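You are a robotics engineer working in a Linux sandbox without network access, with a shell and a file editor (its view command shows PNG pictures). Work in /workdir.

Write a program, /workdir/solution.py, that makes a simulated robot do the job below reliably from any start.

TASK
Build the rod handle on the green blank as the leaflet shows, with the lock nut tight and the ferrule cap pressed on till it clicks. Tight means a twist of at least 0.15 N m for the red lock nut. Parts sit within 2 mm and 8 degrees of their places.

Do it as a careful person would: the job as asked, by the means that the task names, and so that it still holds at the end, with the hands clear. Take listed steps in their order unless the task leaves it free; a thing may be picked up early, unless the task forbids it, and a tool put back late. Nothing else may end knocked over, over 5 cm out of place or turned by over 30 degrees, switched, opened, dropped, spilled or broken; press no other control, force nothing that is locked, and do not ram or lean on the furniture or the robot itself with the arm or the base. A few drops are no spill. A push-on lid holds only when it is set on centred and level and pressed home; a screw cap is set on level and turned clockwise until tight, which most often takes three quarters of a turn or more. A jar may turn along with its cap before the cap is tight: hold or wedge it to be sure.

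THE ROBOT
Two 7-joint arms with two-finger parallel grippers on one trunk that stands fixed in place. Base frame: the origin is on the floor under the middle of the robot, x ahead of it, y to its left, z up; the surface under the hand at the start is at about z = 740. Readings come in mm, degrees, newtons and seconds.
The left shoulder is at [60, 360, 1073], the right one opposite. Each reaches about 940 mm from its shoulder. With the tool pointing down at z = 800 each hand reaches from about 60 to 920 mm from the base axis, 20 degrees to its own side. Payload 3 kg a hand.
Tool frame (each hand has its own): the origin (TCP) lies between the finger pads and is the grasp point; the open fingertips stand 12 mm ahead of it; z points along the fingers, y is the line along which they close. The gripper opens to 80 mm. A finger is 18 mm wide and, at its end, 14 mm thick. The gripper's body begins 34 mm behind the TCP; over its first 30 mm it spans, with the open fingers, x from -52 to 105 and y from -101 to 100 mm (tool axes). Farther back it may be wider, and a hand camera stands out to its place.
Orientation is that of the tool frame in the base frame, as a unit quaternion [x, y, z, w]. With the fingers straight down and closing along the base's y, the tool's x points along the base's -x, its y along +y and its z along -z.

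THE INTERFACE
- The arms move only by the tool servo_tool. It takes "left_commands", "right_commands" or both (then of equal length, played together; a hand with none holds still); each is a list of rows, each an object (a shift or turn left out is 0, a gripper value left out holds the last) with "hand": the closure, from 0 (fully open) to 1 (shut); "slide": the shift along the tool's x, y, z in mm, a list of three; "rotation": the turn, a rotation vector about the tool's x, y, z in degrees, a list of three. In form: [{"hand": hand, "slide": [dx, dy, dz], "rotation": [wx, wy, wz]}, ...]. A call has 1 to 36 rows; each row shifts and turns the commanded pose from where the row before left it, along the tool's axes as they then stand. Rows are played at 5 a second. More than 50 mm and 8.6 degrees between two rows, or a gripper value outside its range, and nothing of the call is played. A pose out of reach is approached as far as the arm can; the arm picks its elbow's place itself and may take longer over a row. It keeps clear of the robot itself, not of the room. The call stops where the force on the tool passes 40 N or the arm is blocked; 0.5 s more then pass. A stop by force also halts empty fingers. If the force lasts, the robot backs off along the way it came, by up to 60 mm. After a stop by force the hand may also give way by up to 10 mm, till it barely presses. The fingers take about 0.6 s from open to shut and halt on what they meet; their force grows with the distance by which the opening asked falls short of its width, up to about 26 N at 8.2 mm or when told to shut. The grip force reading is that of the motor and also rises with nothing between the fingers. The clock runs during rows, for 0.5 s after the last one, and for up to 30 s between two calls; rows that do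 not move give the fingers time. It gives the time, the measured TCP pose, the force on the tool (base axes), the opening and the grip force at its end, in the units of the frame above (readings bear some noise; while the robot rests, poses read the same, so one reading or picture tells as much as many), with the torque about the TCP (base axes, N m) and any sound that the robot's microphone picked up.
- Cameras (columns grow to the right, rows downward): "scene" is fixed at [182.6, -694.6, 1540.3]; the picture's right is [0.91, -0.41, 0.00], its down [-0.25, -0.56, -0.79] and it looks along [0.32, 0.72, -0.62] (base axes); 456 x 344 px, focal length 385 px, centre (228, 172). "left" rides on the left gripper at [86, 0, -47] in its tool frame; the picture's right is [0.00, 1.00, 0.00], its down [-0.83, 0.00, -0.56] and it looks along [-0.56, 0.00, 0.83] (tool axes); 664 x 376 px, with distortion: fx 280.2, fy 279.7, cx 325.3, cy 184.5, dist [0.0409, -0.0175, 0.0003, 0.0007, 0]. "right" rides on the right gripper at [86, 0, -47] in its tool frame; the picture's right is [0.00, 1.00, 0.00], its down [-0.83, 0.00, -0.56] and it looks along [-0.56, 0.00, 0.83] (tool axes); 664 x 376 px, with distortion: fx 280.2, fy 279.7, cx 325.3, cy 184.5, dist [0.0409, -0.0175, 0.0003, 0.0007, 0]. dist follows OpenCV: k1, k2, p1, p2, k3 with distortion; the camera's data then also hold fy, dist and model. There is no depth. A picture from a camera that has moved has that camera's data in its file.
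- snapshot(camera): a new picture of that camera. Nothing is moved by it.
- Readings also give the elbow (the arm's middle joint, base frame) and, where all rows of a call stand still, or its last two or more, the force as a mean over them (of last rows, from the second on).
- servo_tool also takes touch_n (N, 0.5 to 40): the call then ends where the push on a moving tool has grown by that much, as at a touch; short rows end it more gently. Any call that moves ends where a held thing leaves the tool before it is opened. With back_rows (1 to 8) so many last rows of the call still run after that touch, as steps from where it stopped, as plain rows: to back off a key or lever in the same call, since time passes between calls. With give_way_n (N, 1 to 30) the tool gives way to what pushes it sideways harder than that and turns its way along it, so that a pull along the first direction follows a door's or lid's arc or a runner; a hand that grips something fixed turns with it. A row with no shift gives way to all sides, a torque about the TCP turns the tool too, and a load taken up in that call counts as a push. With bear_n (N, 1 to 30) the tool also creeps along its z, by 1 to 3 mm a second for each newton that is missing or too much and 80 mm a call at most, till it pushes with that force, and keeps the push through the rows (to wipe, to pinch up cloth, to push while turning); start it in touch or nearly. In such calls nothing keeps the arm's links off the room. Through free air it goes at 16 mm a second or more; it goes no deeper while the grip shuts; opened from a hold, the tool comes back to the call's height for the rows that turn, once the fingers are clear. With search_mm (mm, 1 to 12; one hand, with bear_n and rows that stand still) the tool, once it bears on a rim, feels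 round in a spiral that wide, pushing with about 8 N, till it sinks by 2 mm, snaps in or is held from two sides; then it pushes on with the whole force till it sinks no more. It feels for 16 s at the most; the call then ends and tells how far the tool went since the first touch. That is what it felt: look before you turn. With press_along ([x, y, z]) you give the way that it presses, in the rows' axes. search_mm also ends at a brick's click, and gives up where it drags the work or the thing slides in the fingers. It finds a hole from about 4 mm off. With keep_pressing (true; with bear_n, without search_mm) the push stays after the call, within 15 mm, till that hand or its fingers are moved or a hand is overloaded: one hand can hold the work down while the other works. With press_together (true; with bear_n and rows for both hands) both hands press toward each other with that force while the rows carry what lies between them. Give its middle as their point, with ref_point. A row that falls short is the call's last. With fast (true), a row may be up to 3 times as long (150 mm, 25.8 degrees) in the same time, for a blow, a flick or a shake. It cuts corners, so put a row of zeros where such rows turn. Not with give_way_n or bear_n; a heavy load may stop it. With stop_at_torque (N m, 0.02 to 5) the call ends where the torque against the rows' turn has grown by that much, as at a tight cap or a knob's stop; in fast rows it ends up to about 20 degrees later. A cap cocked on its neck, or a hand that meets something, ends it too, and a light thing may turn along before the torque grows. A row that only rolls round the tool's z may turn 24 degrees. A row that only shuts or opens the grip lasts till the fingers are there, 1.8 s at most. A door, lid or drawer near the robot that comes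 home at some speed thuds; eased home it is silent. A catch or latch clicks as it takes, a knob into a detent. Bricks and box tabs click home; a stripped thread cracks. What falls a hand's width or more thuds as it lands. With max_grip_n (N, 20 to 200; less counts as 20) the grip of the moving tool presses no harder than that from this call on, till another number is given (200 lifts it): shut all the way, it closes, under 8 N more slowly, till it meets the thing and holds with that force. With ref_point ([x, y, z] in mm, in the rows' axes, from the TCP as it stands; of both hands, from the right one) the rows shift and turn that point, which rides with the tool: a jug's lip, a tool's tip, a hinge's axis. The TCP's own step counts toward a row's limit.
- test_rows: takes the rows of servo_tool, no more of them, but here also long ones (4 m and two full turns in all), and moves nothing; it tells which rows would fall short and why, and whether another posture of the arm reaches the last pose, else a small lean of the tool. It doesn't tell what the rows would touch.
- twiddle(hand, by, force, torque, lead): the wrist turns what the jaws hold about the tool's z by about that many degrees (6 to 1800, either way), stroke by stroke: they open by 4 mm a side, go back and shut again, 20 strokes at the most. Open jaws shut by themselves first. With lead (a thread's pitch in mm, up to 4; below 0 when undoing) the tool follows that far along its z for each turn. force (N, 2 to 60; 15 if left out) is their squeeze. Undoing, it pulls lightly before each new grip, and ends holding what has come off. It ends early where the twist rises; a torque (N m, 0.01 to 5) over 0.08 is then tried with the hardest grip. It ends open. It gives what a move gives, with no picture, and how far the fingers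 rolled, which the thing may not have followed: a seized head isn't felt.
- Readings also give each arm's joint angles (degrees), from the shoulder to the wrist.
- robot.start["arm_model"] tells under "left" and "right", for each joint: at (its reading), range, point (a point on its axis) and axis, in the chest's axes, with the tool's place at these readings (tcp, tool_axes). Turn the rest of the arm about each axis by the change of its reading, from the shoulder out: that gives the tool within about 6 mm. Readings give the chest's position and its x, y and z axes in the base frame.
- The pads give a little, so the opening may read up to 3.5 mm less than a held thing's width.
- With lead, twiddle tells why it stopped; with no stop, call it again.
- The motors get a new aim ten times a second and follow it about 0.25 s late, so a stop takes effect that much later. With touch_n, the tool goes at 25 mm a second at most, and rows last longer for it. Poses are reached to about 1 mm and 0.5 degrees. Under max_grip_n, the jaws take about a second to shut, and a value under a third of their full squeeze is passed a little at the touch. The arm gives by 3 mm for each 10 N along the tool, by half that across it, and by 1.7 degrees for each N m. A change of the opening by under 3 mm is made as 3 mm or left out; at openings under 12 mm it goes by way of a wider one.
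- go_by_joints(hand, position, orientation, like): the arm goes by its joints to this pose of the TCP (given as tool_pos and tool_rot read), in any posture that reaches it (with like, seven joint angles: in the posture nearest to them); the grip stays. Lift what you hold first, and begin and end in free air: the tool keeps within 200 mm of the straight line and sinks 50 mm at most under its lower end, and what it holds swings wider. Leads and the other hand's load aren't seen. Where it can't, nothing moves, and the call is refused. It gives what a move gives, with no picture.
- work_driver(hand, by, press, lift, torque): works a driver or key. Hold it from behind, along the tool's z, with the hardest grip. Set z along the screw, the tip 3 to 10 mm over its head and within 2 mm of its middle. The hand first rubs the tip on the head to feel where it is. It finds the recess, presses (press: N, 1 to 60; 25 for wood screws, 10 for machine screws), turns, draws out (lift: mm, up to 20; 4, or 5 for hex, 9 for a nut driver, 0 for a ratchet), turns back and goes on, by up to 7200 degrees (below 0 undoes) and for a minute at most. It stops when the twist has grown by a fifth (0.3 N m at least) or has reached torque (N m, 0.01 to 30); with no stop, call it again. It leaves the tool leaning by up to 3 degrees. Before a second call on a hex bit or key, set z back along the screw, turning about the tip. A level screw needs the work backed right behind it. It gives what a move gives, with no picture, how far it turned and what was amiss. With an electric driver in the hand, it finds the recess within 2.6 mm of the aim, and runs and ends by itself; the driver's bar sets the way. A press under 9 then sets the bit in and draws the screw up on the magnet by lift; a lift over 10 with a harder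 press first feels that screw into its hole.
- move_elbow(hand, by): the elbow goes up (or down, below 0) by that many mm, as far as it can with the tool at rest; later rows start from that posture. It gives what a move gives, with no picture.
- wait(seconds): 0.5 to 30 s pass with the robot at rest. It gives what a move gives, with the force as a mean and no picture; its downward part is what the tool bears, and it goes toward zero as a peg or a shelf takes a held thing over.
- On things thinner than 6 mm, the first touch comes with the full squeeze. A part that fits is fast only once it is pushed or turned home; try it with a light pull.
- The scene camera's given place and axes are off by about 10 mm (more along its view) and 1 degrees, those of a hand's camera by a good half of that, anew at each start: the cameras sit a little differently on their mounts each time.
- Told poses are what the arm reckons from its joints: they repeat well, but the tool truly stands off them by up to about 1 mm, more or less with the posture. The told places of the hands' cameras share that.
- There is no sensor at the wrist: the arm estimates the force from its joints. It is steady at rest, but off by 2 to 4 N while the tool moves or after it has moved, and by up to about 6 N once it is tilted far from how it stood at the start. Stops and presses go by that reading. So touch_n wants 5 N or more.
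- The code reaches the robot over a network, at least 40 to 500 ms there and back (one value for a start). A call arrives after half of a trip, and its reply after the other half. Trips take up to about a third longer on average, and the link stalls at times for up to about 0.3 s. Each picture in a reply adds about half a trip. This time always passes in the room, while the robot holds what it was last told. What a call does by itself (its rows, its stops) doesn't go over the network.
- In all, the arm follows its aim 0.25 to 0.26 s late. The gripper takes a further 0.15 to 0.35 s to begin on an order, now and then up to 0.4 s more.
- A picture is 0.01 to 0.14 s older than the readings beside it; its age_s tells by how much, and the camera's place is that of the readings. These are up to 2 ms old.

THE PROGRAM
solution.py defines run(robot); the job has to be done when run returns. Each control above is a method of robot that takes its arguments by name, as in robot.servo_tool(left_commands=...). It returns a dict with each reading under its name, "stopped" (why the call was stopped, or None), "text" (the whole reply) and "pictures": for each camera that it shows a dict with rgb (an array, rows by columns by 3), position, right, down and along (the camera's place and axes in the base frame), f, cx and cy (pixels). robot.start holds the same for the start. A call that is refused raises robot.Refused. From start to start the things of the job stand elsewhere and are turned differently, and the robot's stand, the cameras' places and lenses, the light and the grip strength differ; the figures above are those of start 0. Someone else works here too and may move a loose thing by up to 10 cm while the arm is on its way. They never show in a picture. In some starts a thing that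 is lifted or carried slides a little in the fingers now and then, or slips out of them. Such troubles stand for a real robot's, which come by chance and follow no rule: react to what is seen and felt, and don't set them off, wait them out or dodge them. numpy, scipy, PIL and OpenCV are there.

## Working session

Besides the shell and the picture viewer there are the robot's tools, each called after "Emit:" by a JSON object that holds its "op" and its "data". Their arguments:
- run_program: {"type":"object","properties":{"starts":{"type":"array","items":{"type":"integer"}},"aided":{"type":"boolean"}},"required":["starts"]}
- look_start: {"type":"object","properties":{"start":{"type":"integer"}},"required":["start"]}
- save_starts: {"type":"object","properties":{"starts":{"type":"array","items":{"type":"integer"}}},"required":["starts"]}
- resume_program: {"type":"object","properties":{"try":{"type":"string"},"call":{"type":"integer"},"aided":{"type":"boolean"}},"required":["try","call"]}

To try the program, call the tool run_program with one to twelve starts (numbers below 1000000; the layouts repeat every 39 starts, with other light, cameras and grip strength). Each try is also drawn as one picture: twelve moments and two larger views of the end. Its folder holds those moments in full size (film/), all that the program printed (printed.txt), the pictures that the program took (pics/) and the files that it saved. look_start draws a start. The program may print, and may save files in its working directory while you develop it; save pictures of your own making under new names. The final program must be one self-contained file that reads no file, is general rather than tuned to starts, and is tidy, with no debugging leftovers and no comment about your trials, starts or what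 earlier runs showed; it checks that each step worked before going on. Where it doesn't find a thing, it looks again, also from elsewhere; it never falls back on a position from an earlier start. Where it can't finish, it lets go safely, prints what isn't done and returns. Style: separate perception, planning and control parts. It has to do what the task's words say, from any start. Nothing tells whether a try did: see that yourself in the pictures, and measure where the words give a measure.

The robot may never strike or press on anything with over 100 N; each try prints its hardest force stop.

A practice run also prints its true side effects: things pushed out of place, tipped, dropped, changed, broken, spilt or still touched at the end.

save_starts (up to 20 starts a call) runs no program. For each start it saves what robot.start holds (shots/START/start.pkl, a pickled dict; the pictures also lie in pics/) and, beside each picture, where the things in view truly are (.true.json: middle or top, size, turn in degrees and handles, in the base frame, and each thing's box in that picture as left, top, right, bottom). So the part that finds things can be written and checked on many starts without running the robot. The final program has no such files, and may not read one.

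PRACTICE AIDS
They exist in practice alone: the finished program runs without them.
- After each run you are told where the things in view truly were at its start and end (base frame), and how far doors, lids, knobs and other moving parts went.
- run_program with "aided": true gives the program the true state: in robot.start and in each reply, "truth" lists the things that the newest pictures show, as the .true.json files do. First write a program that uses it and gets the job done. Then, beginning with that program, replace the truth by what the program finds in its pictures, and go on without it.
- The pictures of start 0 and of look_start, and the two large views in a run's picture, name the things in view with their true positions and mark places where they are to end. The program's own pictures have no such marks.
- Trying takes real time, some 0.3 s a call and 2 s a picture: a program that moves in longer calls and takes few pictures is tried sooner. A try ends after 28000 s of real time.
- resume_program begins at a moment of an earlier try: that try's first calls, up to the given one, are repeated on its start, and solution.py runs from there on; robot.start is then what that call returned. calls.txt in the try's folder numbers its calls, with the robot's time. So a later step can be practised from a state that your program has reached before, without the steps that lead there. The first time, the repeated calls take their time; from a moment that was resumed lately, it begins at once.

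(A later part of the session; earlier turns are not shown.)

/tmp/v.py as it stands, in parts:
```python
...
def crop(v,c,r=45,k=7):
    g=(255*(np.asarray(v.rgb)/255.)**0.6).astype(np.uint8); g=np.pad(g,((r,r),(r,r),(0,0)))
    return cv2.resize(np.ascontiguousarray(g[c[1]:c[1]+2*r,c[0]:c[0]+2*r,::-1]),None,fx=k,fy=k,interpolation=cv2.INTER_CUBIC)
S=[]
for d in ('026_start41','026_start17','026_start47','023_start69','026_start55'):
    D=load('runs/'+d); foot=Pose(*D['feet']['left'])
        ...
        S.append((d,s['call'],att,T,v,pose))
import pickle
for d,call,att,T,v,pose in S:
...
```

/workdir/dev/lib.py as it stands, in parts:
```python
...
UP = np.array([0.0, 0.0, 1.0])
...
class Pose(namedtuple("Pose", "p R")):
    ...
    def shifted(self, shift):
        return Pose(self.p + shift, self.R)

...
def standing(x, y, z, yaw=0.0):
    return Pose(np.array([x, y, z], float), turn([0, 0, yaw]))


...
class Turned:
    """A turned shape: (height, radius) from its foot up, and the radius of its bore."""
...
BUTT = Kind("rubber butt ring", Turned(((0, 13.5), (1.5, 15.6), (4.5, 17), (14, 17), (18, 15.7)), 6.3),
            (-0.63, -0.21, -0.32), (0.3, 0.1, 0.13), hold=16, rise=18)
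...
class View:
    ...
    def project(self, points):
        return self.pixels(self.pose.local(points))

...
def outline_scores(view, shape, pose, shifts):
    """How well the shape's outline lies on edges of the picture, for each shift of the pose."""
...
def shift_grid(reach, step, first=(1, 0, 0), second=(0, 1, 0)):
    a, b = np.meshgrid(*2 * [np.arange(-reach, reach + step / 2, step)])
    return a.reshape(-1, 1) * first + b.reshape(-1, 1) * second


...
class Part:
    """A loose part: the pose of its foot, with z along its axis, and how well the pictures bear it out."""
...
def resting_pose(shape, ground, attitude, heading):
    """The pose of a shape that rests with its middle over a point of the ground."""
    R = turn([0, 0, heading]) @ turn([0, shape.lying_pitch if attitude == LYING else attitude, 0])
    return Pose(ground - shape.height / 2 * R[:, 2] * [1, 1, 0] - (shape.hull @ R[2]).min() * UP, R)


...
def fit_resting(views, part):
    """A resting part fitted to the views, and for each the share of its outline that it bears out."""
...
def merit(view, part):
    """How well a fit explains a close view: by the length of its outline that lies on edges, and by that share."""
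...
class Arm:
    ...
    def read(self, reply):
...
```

View /tmp/m.png

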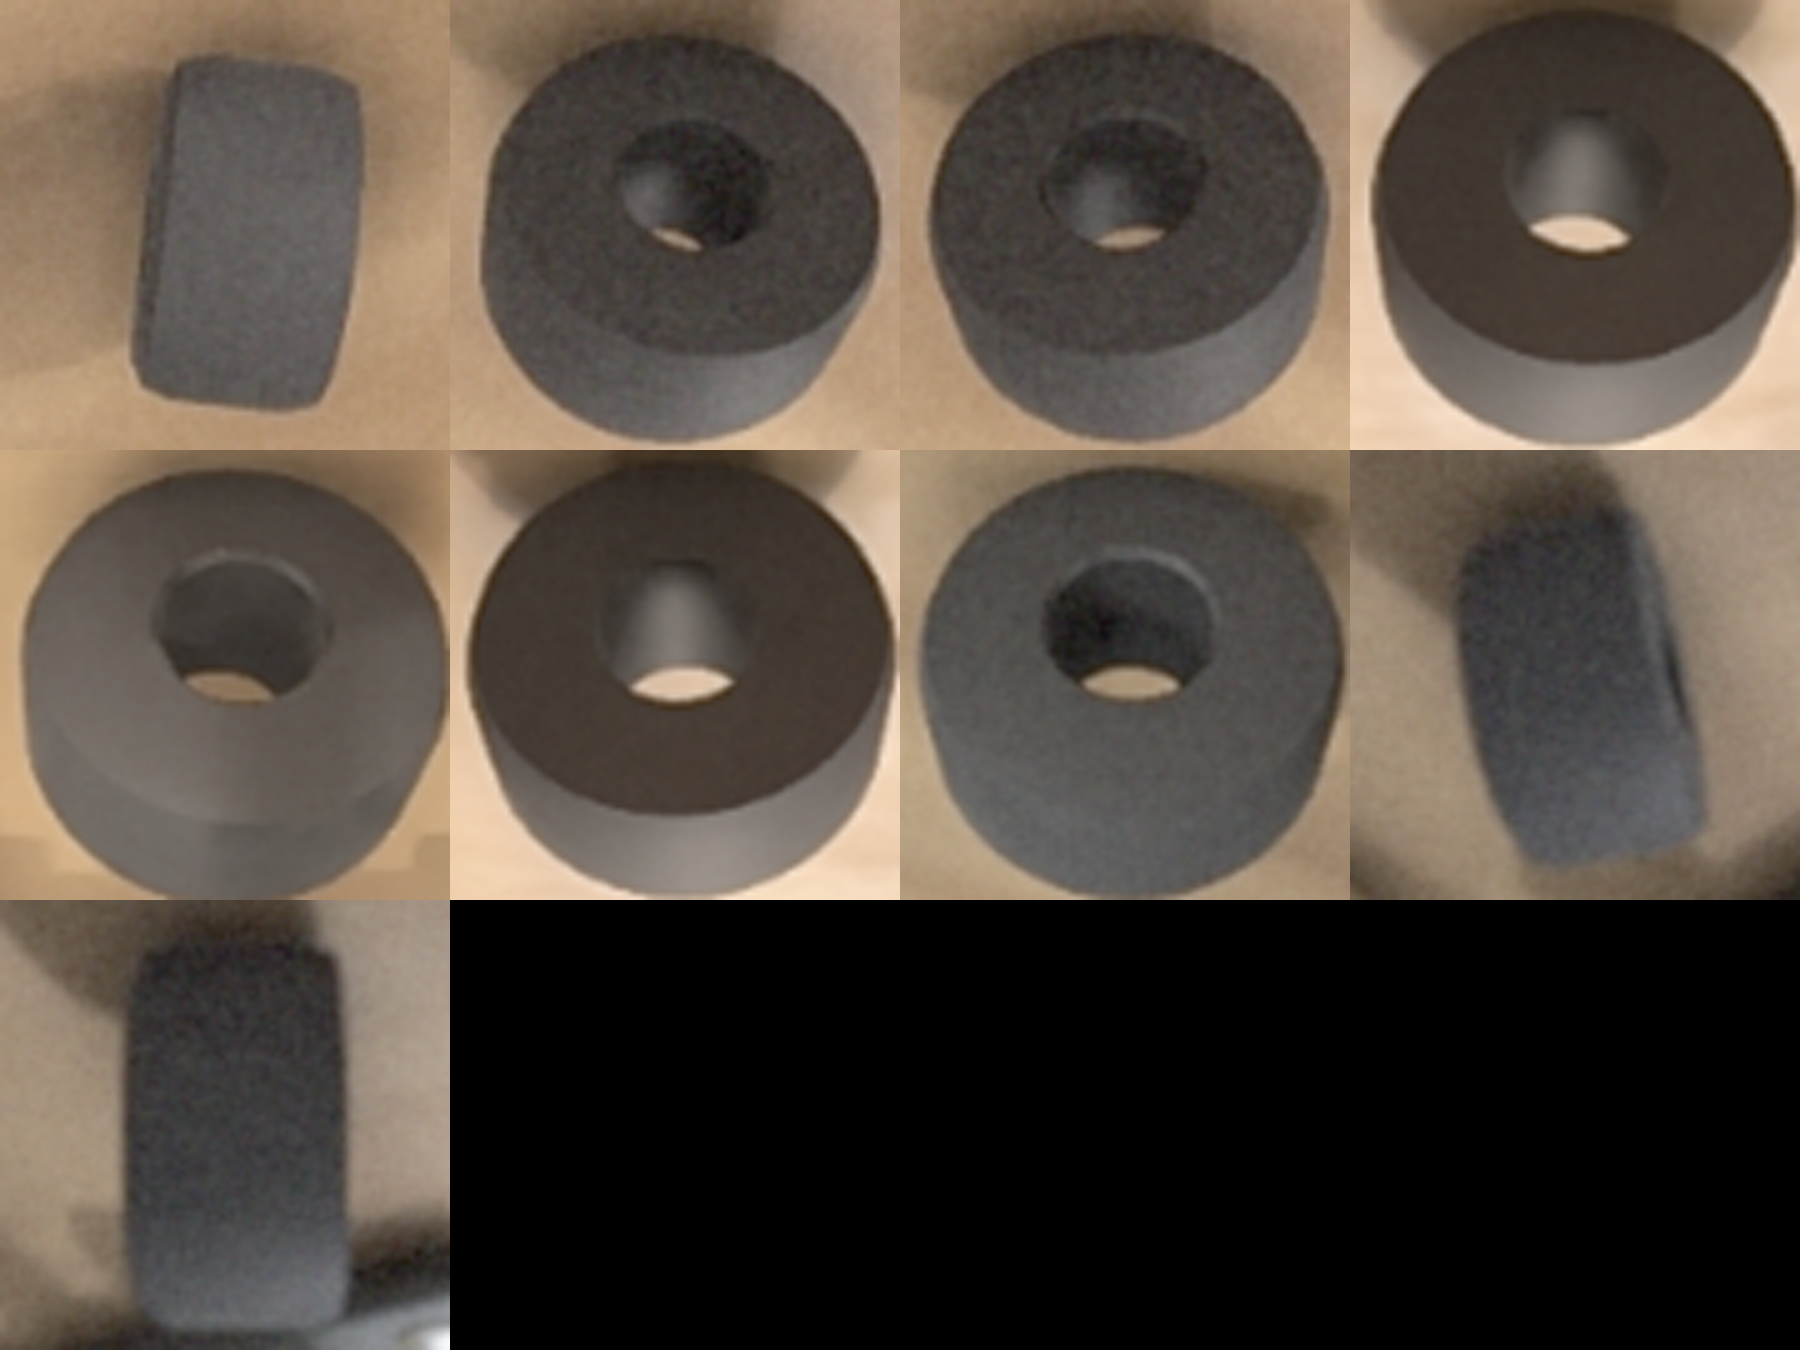

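```bash
cd /workdir; cat > /tmp/v2.py <<'E'
exec(open('/tmp/v.py').read().split('import pickle')[0])
def sup(shape,v,att,T,hd):
    k=replace(BUTT,shape=shape); foot=standing(0,0,740)
    pose=resting_pose(shape,np.r_[T['centre'][:2],740.],att,hd)
    sh=shift_grid(3,0.5); pose=pose.shifted(sh[outline_scores(v,shape,pose,sh).argmax()])
    f=fit_resting([v],Part(k,pose))[0]; return merit(v,f)
def mk(a,b,c,d,R=17): return Turned(((0,a),(b,R),(18-c,R),(18,d)),6.3)
S=[s for s in S if s[2]!=0 or s[0]=='026_start41']
print([(s[0][-2:],s[1],s[2]) for s in S])
def row(tag,shape): 
    r=np.array([sup(shape,v,att,T,T['yaw']+90) for d,call,att,T,v,pose in S]); print(tag,np.round(r,1),round(r.mean(),2))
row('old',BUTT.shape)
for a in (14.5,15,15.5,16): row(('a',a),mk(a,4,4,15.7))
for d in (15,15.4,16): row(('d',d),mk(15.5,4,4,d))
for b in (2,3,5,7): row(('b',b),mk(15.5,b,4,15.7))
for c in (2,3,5,7): row(('c',c),mk(15.5,4,c,15.7))
E
dev/py /tmp/v2.py
```

```text
[('41', 28, 0), ('41', 50, 90), ('41', 54, 90), ('41', 58, 90), ('41', 80, 180), ('17', 80, 90), ('17', 84, 90), ('17', 88, 90), ('17', 129, 180), ('47', 50, 90), ('69', 181, 90), ('69', 185, 90)]
old [6.4 5.1 5.5 5.4 4.7 4.3 4.3 4.2 5.4 4.8 5.8 6.2] 5.18
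('a', 14.5) [6.7 4.9 4.6 4.7 4.  4.4 4.1 4.5 5.  4.  5.4 6. ] 4.86
('a', 15) [6.7 4.7 5.1 4.8 4.5 4.4 3.6 4.5 5.1 4.4 5.  6.1] 4.91
('a', 15.5) [6.7 4.9 6.3 6.3 6.  4.3 5.  4.5 6.4 5.5 4.7 6. ] 5.55
('a', 16) [6.5 5.  8.1 8.3 7.1 5.1 6.  5.3 8.4 6.7 4.2 5.9] 6.39
('d', 15) [4.2 4.5 5.5 5.6 5.7 3.9 4.7 3.7 5.4 5.4 4.6 5.6] 4.91
('d', 15.4) [5.1 4.7 5.7 5.7 6.  3.9 4.7 3.9 6.  5.4 4.5 5.9] 5.14
('d', 16) [8.1 5.  6.7 6.4 5.8 5.7 5.7 5.9 6.4 6.3 4.8 5.8] 6.05
('b', 2) [6.7 4.7 6.4 6.6 6.2 5.9 5.3 6.  6.6 5.8 4.3 5.8] 5.87
('b', 3) [6.8 4.9 6.3 6.4 6.3 5.6 5.2 5.5 6.5 5.9 4.5 6. ] 5.81
('b', 5) [6.5 4.7 6.  6.4 6.1 4.1 4.7 4.3 6.4 5.3 4.4 5.8] 5.4
('b', 7) [6.1 4.5 6.  6.3 6.1 4.  4.8 4.1 6.3 5.2 4.4 5.5] 5.27
('c', 2) [7.1 5.  6.3 5.9 5.7 4.8 6.2 4.7 6.3 6.2 4.7 5.9] 5.74
('c', 3) [7.2 5.  6.7 6.4 5.8 4.7 5.9 4.9 6.4 6.4 4.6 6.2] 5.85
('c', 5) [6.7 4.7 6.  5.9 5.9 4.4 4.6 4.4 6.3 5.3 4.5 5.9] 5.39
('c', 7) [6.5 4.5 5.7 5.7 5.6 4.1 4.5 4.4 5.9 4.9 4.4 5.6] 5.15
```

```bash
cd /workdir; python3 - <<'E'
s=open('/tmp/v2.py').read(); s=s[:s.index("row('old'")]
s+='''
for a in (15.8,16,16.2,16.4): row(('a',a),mk(a,3,3,16))
for d in (15.8,16.2,16.4): row(('d',d),mk(16,3,3,d))
for b in (1.5,2,4,6): row(('bc',b),mk(16,b,b,16))
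for bore in (6.1,6.5,6.8,7.1): row(('bore',bore),Turned(((0,16),(3,17),(15,17),(18,16)),bore))
ims=[crop(v,v.project(np.array(T['centre'])+6*UP).astype(int),r=30,k=8) for d,call,att,T,v,pose in S0 if att!=90]
print([(s[0][-2:],s[2]) for s in S0 if s[2]!=90])
cv2.imwrite('/tmp/m.png',np.hstack(ims[:4]) if len(ims)<8 else np.vstack([np.hstack(ims[:4]),np.hstack(ims[4:8])]))
'''
s=s.replace("S=[s for s in S if","S0=S;S=[s for s in S if")
open('/tmp/v3.py','w').write(s)
E
dev/py /tmp/v3.py
```

```text
[('41', 28, 0), ('41', 50, 90), ('41', 54, 90), ('41', 58, 90), ('41', 80, 180), ('17', 80, 90), ('17', 84, 90), ('17', 88, 90), ('17', 129, 180), ('47', 50, 90), ('69', 181, 90), ('69', 185, 90)]
('a', 15.8) [8.5 5.1 7.3 7.4 7.  7.3 6.8 7.3 7.1 7.1 4.4 5.8] 6.75
('a', 16) [8.2 5.1 7.4 7.8 6.9 7.3 6.7 7.3 7.6 6.9 4.2 5.7] 6.75
('a', 16.2) [7.9 4.9 7.4 7.4 6.2 7.1 6.9 7.  7.2 6.6 4.  5.7] 6.53
('a', 16.4) [7.8 4.9 6.1 6.4 5.6 6.8 6.3 6.6 6.7 5.8 4.1 5.5] 6.06
('d', 15.8) [7.4 5.2 7.9 8.1 7.2 6.5 6.8 6.4 8.  6.9 4.2 5.8] 6.7
('d', 16.2) [7.9 5.3 7.  7.3 6.6 8.  6.5 8.4 7.1 6.4 4.  5.6] 6.69
('d', 16.4) [6.6 5.4 6.6 6.9 6.2 7.9 5.9 7.9 6.8 5.8 4.4 5.5] 6.33
('bc', 1.5) [7.5 5.1 6.5 6.6 6.2 6.3 5.6 6.  6.8 5.4 4.4 5.4] 5.98
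('bc', 2) [8.1 5.1 7.1 7.1 6.5 7.1 6.3 6.8 7.1 5.9 4.2 5.4] 6.4
('bc', 4) [8.1 5.  7.6 7.9 6.7 6.5 6.4 6.6 7.6 6.8 4.2 5.7] 6.59
('bc', 6) [7.5 4.7 7.2 7.5 6.6 6.1 5.9 6.  7.5 6.4 4.1 5.3] 6.24
('bore', 6.1) [7.8 5.1 7.  7.1 6.4 6.9 6.2 6.8 7.1 6.1 4.2 5.7] 6.38
('bore', 6.5) [8.5 5.  7.7 7.5 7.1 7.4 7.1 7.4 7.7 7.3 4.2 5.7] 6.9
('bore', 6.8) [7.6 5.  7.3 7.  7.  6.8 6.6 6.8 7.1 7.  4.2 5.7] 6.5
('bore', 7.1) [7.  5.1 6.7 6.8 6.6 6.  6.2 6.1 6.5 6.3 4.2 5.7] 6.1
[('41', 0), ('41', 180), ('17', 0), ('17', 180), ('47', 0), ('47', 0), ('55', 0)]
```

View /tmp/m.png

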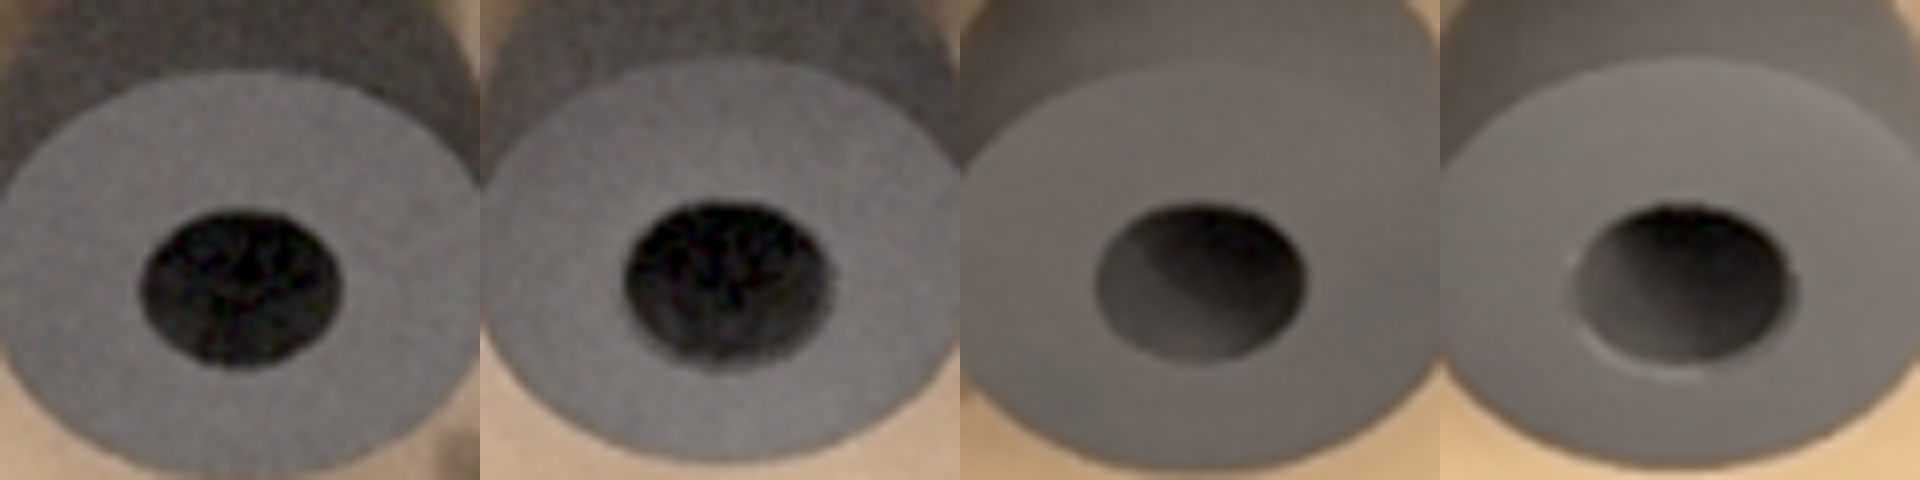

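```bash
cd /workdir; ls -la . src dev; wc -l src/*.py
```

```text
.:
total 144
drwxr-xr-x  8 agent agent   4096 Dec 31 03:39 .
drwxr-xr-x 22 root  root    4096 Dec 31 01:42 ..
drwxr-xr-x  3 agent agent   4096 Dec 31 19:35 dev
drwxr-xr-x  2 agent agent   4096 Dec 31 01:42 pics
drwxr-xr-x 62 agent agent   4096 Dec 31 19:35 runs
drwxr-xr-x 42 agent agent   4096 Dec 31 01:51 shots
-rw-r--r--  1 agent agent 104238 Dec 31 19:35 solution.py
drwxr-xr-x  2 agent agent   4096 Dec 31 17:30 src
drwxr-xr-x  3 agent agent   4096 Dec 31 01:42 start0

dev:
total 10544
drwxr-xr-x 3 agent agent     4096 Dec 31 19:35 .
drwxr-xr-x 8 agent agent     4096 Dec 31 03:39 ..
drwxr-xr-x 2 agent agent     4096 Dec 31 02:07 __pycache__
-rw-r--r-- 1 agent agent     3639 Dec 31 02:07 base.py
-rw-r--r-- 1 agent agent      356 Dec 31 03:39 build.py
-rw-r--r-- 1 agent agent     1109 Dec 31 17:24 butt.py
-rw-r--r-- 1 agent agent     5522 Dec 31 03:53 cal.pkl
-rw-r--r-- 1 agent agent     1502 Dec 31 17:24 close.py
-rw-r--r-- 1 agent agent     1180 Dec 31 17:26 close2.py
-rw-r--r-- 1 agent agent     1537 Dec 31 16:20 fall.py
-rw-r--r-- 1 agent agent     1364 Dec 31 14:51 feas.py
-rw-r--r-- 1 agent agent      691 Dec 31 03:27 kin.py
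-rw-r--r-- 1 agent agent 10503417 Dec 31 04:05 layouts.pkl
-rw-r--r-- 1 agent agent    99957 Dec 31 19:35 lib.py
-rw-r--r-- 1 agent agent    69930 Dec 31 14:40 lib_old.py
-rw-r--r-- 1 agent agent     2155 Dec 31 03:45 main_collect.py
-rw-r--r-- 1 agent agent     3147 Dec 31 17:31 main_spy.py
-rw-r--r-- 1 agent agent      637 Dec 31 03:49 main_x.py
-rw-r--r-- 1 agent agent     1070 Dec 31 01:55 mont.py
-rwxr-xr-x 1 agent agent       66 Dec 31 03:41 py
-rw-r--r-- 1 agent agent     1525 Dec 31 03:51 refcal.pkl
-rw-r--r-- 1 agent agent     1909 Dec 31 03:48 refcal2.pkl
-rw-r--r-- 1 agent agent      594 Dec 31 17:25 slips.py
-rw-r--r-- 1 agent agent      387 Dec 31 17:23 stand.py
-rw-r--r-- 1 agent agent     5508 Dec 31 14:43 util.py
-rw-r--r-- 1 agent agent     2322 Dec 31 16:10 w_drop.py
-rw-r--r-- 1 agent agent       31 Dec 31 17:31 w_full.py
-rw-r--r-- 1 agent agent     1130 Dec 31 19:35 w_rec.py
-rw-r--r-- 1 agent agent      806 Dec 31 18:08 w_x.py

src:
total 136
drwxr-xr-x 2 agent agent  4096 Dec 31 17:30 .
drwxr-xr-x 8 agent agent  4096 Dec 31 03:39 ..
-rw-r--r-- 1 agent agent  2744 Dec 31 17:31 a_head.py
-rw-r--r-- 1 agent agent  8951 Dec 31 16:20 b_shapes.py
-rw-r--r-- 1 agent agent 10532 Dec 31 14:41 c_view.py
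-rw-r--r-- 1 agent agent  5127 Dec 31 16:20 d_fixture.py
-rw-r--r-- 1 agent agent  6417 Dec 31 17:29 e_parts.py
-rw-r--r-- 1 agent agent  7853 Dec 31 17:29 e_rfallen.py
-rw-r--r-- 1 agent agent  3054 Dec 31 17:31 f_held.py
-rw-r--r-- 1 agent agent  6977 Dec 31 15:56 h_chain.py
-rw-r--r-- 1 agent agent  4499 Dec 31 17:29 i_room.py
-rw-r--r-- 1 agent agent  4727 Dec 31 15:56 j_routes.py
-rw-r--r-- 1 agent agent  7690 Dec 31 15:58 k_plans.py
-rw-r--r-- 1 agent agent  2952 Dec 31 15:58 l_handle.py
-rw-r--r-- 1 agent agent  6926 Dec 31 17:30 m_arm.py
-rw-r--r-- 1 agent agent  6481 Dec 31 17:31 n_bench.py
-rw-r--r-- 1 agent agent  9875 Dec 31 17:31 o_job.py
-rw-r--r-- 1 agent agent  3774 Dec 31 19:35 p_fasten.py
-rw-r--r-- 1 agent agent  1346 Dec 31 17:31 y_run.py
   84 src/a_head.py
  190 src/b_shapes.py
  206 src/c_view.py
  106 src/d_fixture.py
  131 src/e_parts.py
  146 src/e_rfallen.py
   60 src/f_held.py
  126 src/h_chain.py
   81 src/i_room.py
   93 src/j_routes.py
  144 src/k_plans.py
   53 src/l_handle.py
  137 src/m_arm.py
  127 src/n_bench.py
  217 src/o_job.py
   88 src/p_fasten.py
   32 src/y_run.py
 2021 total
```

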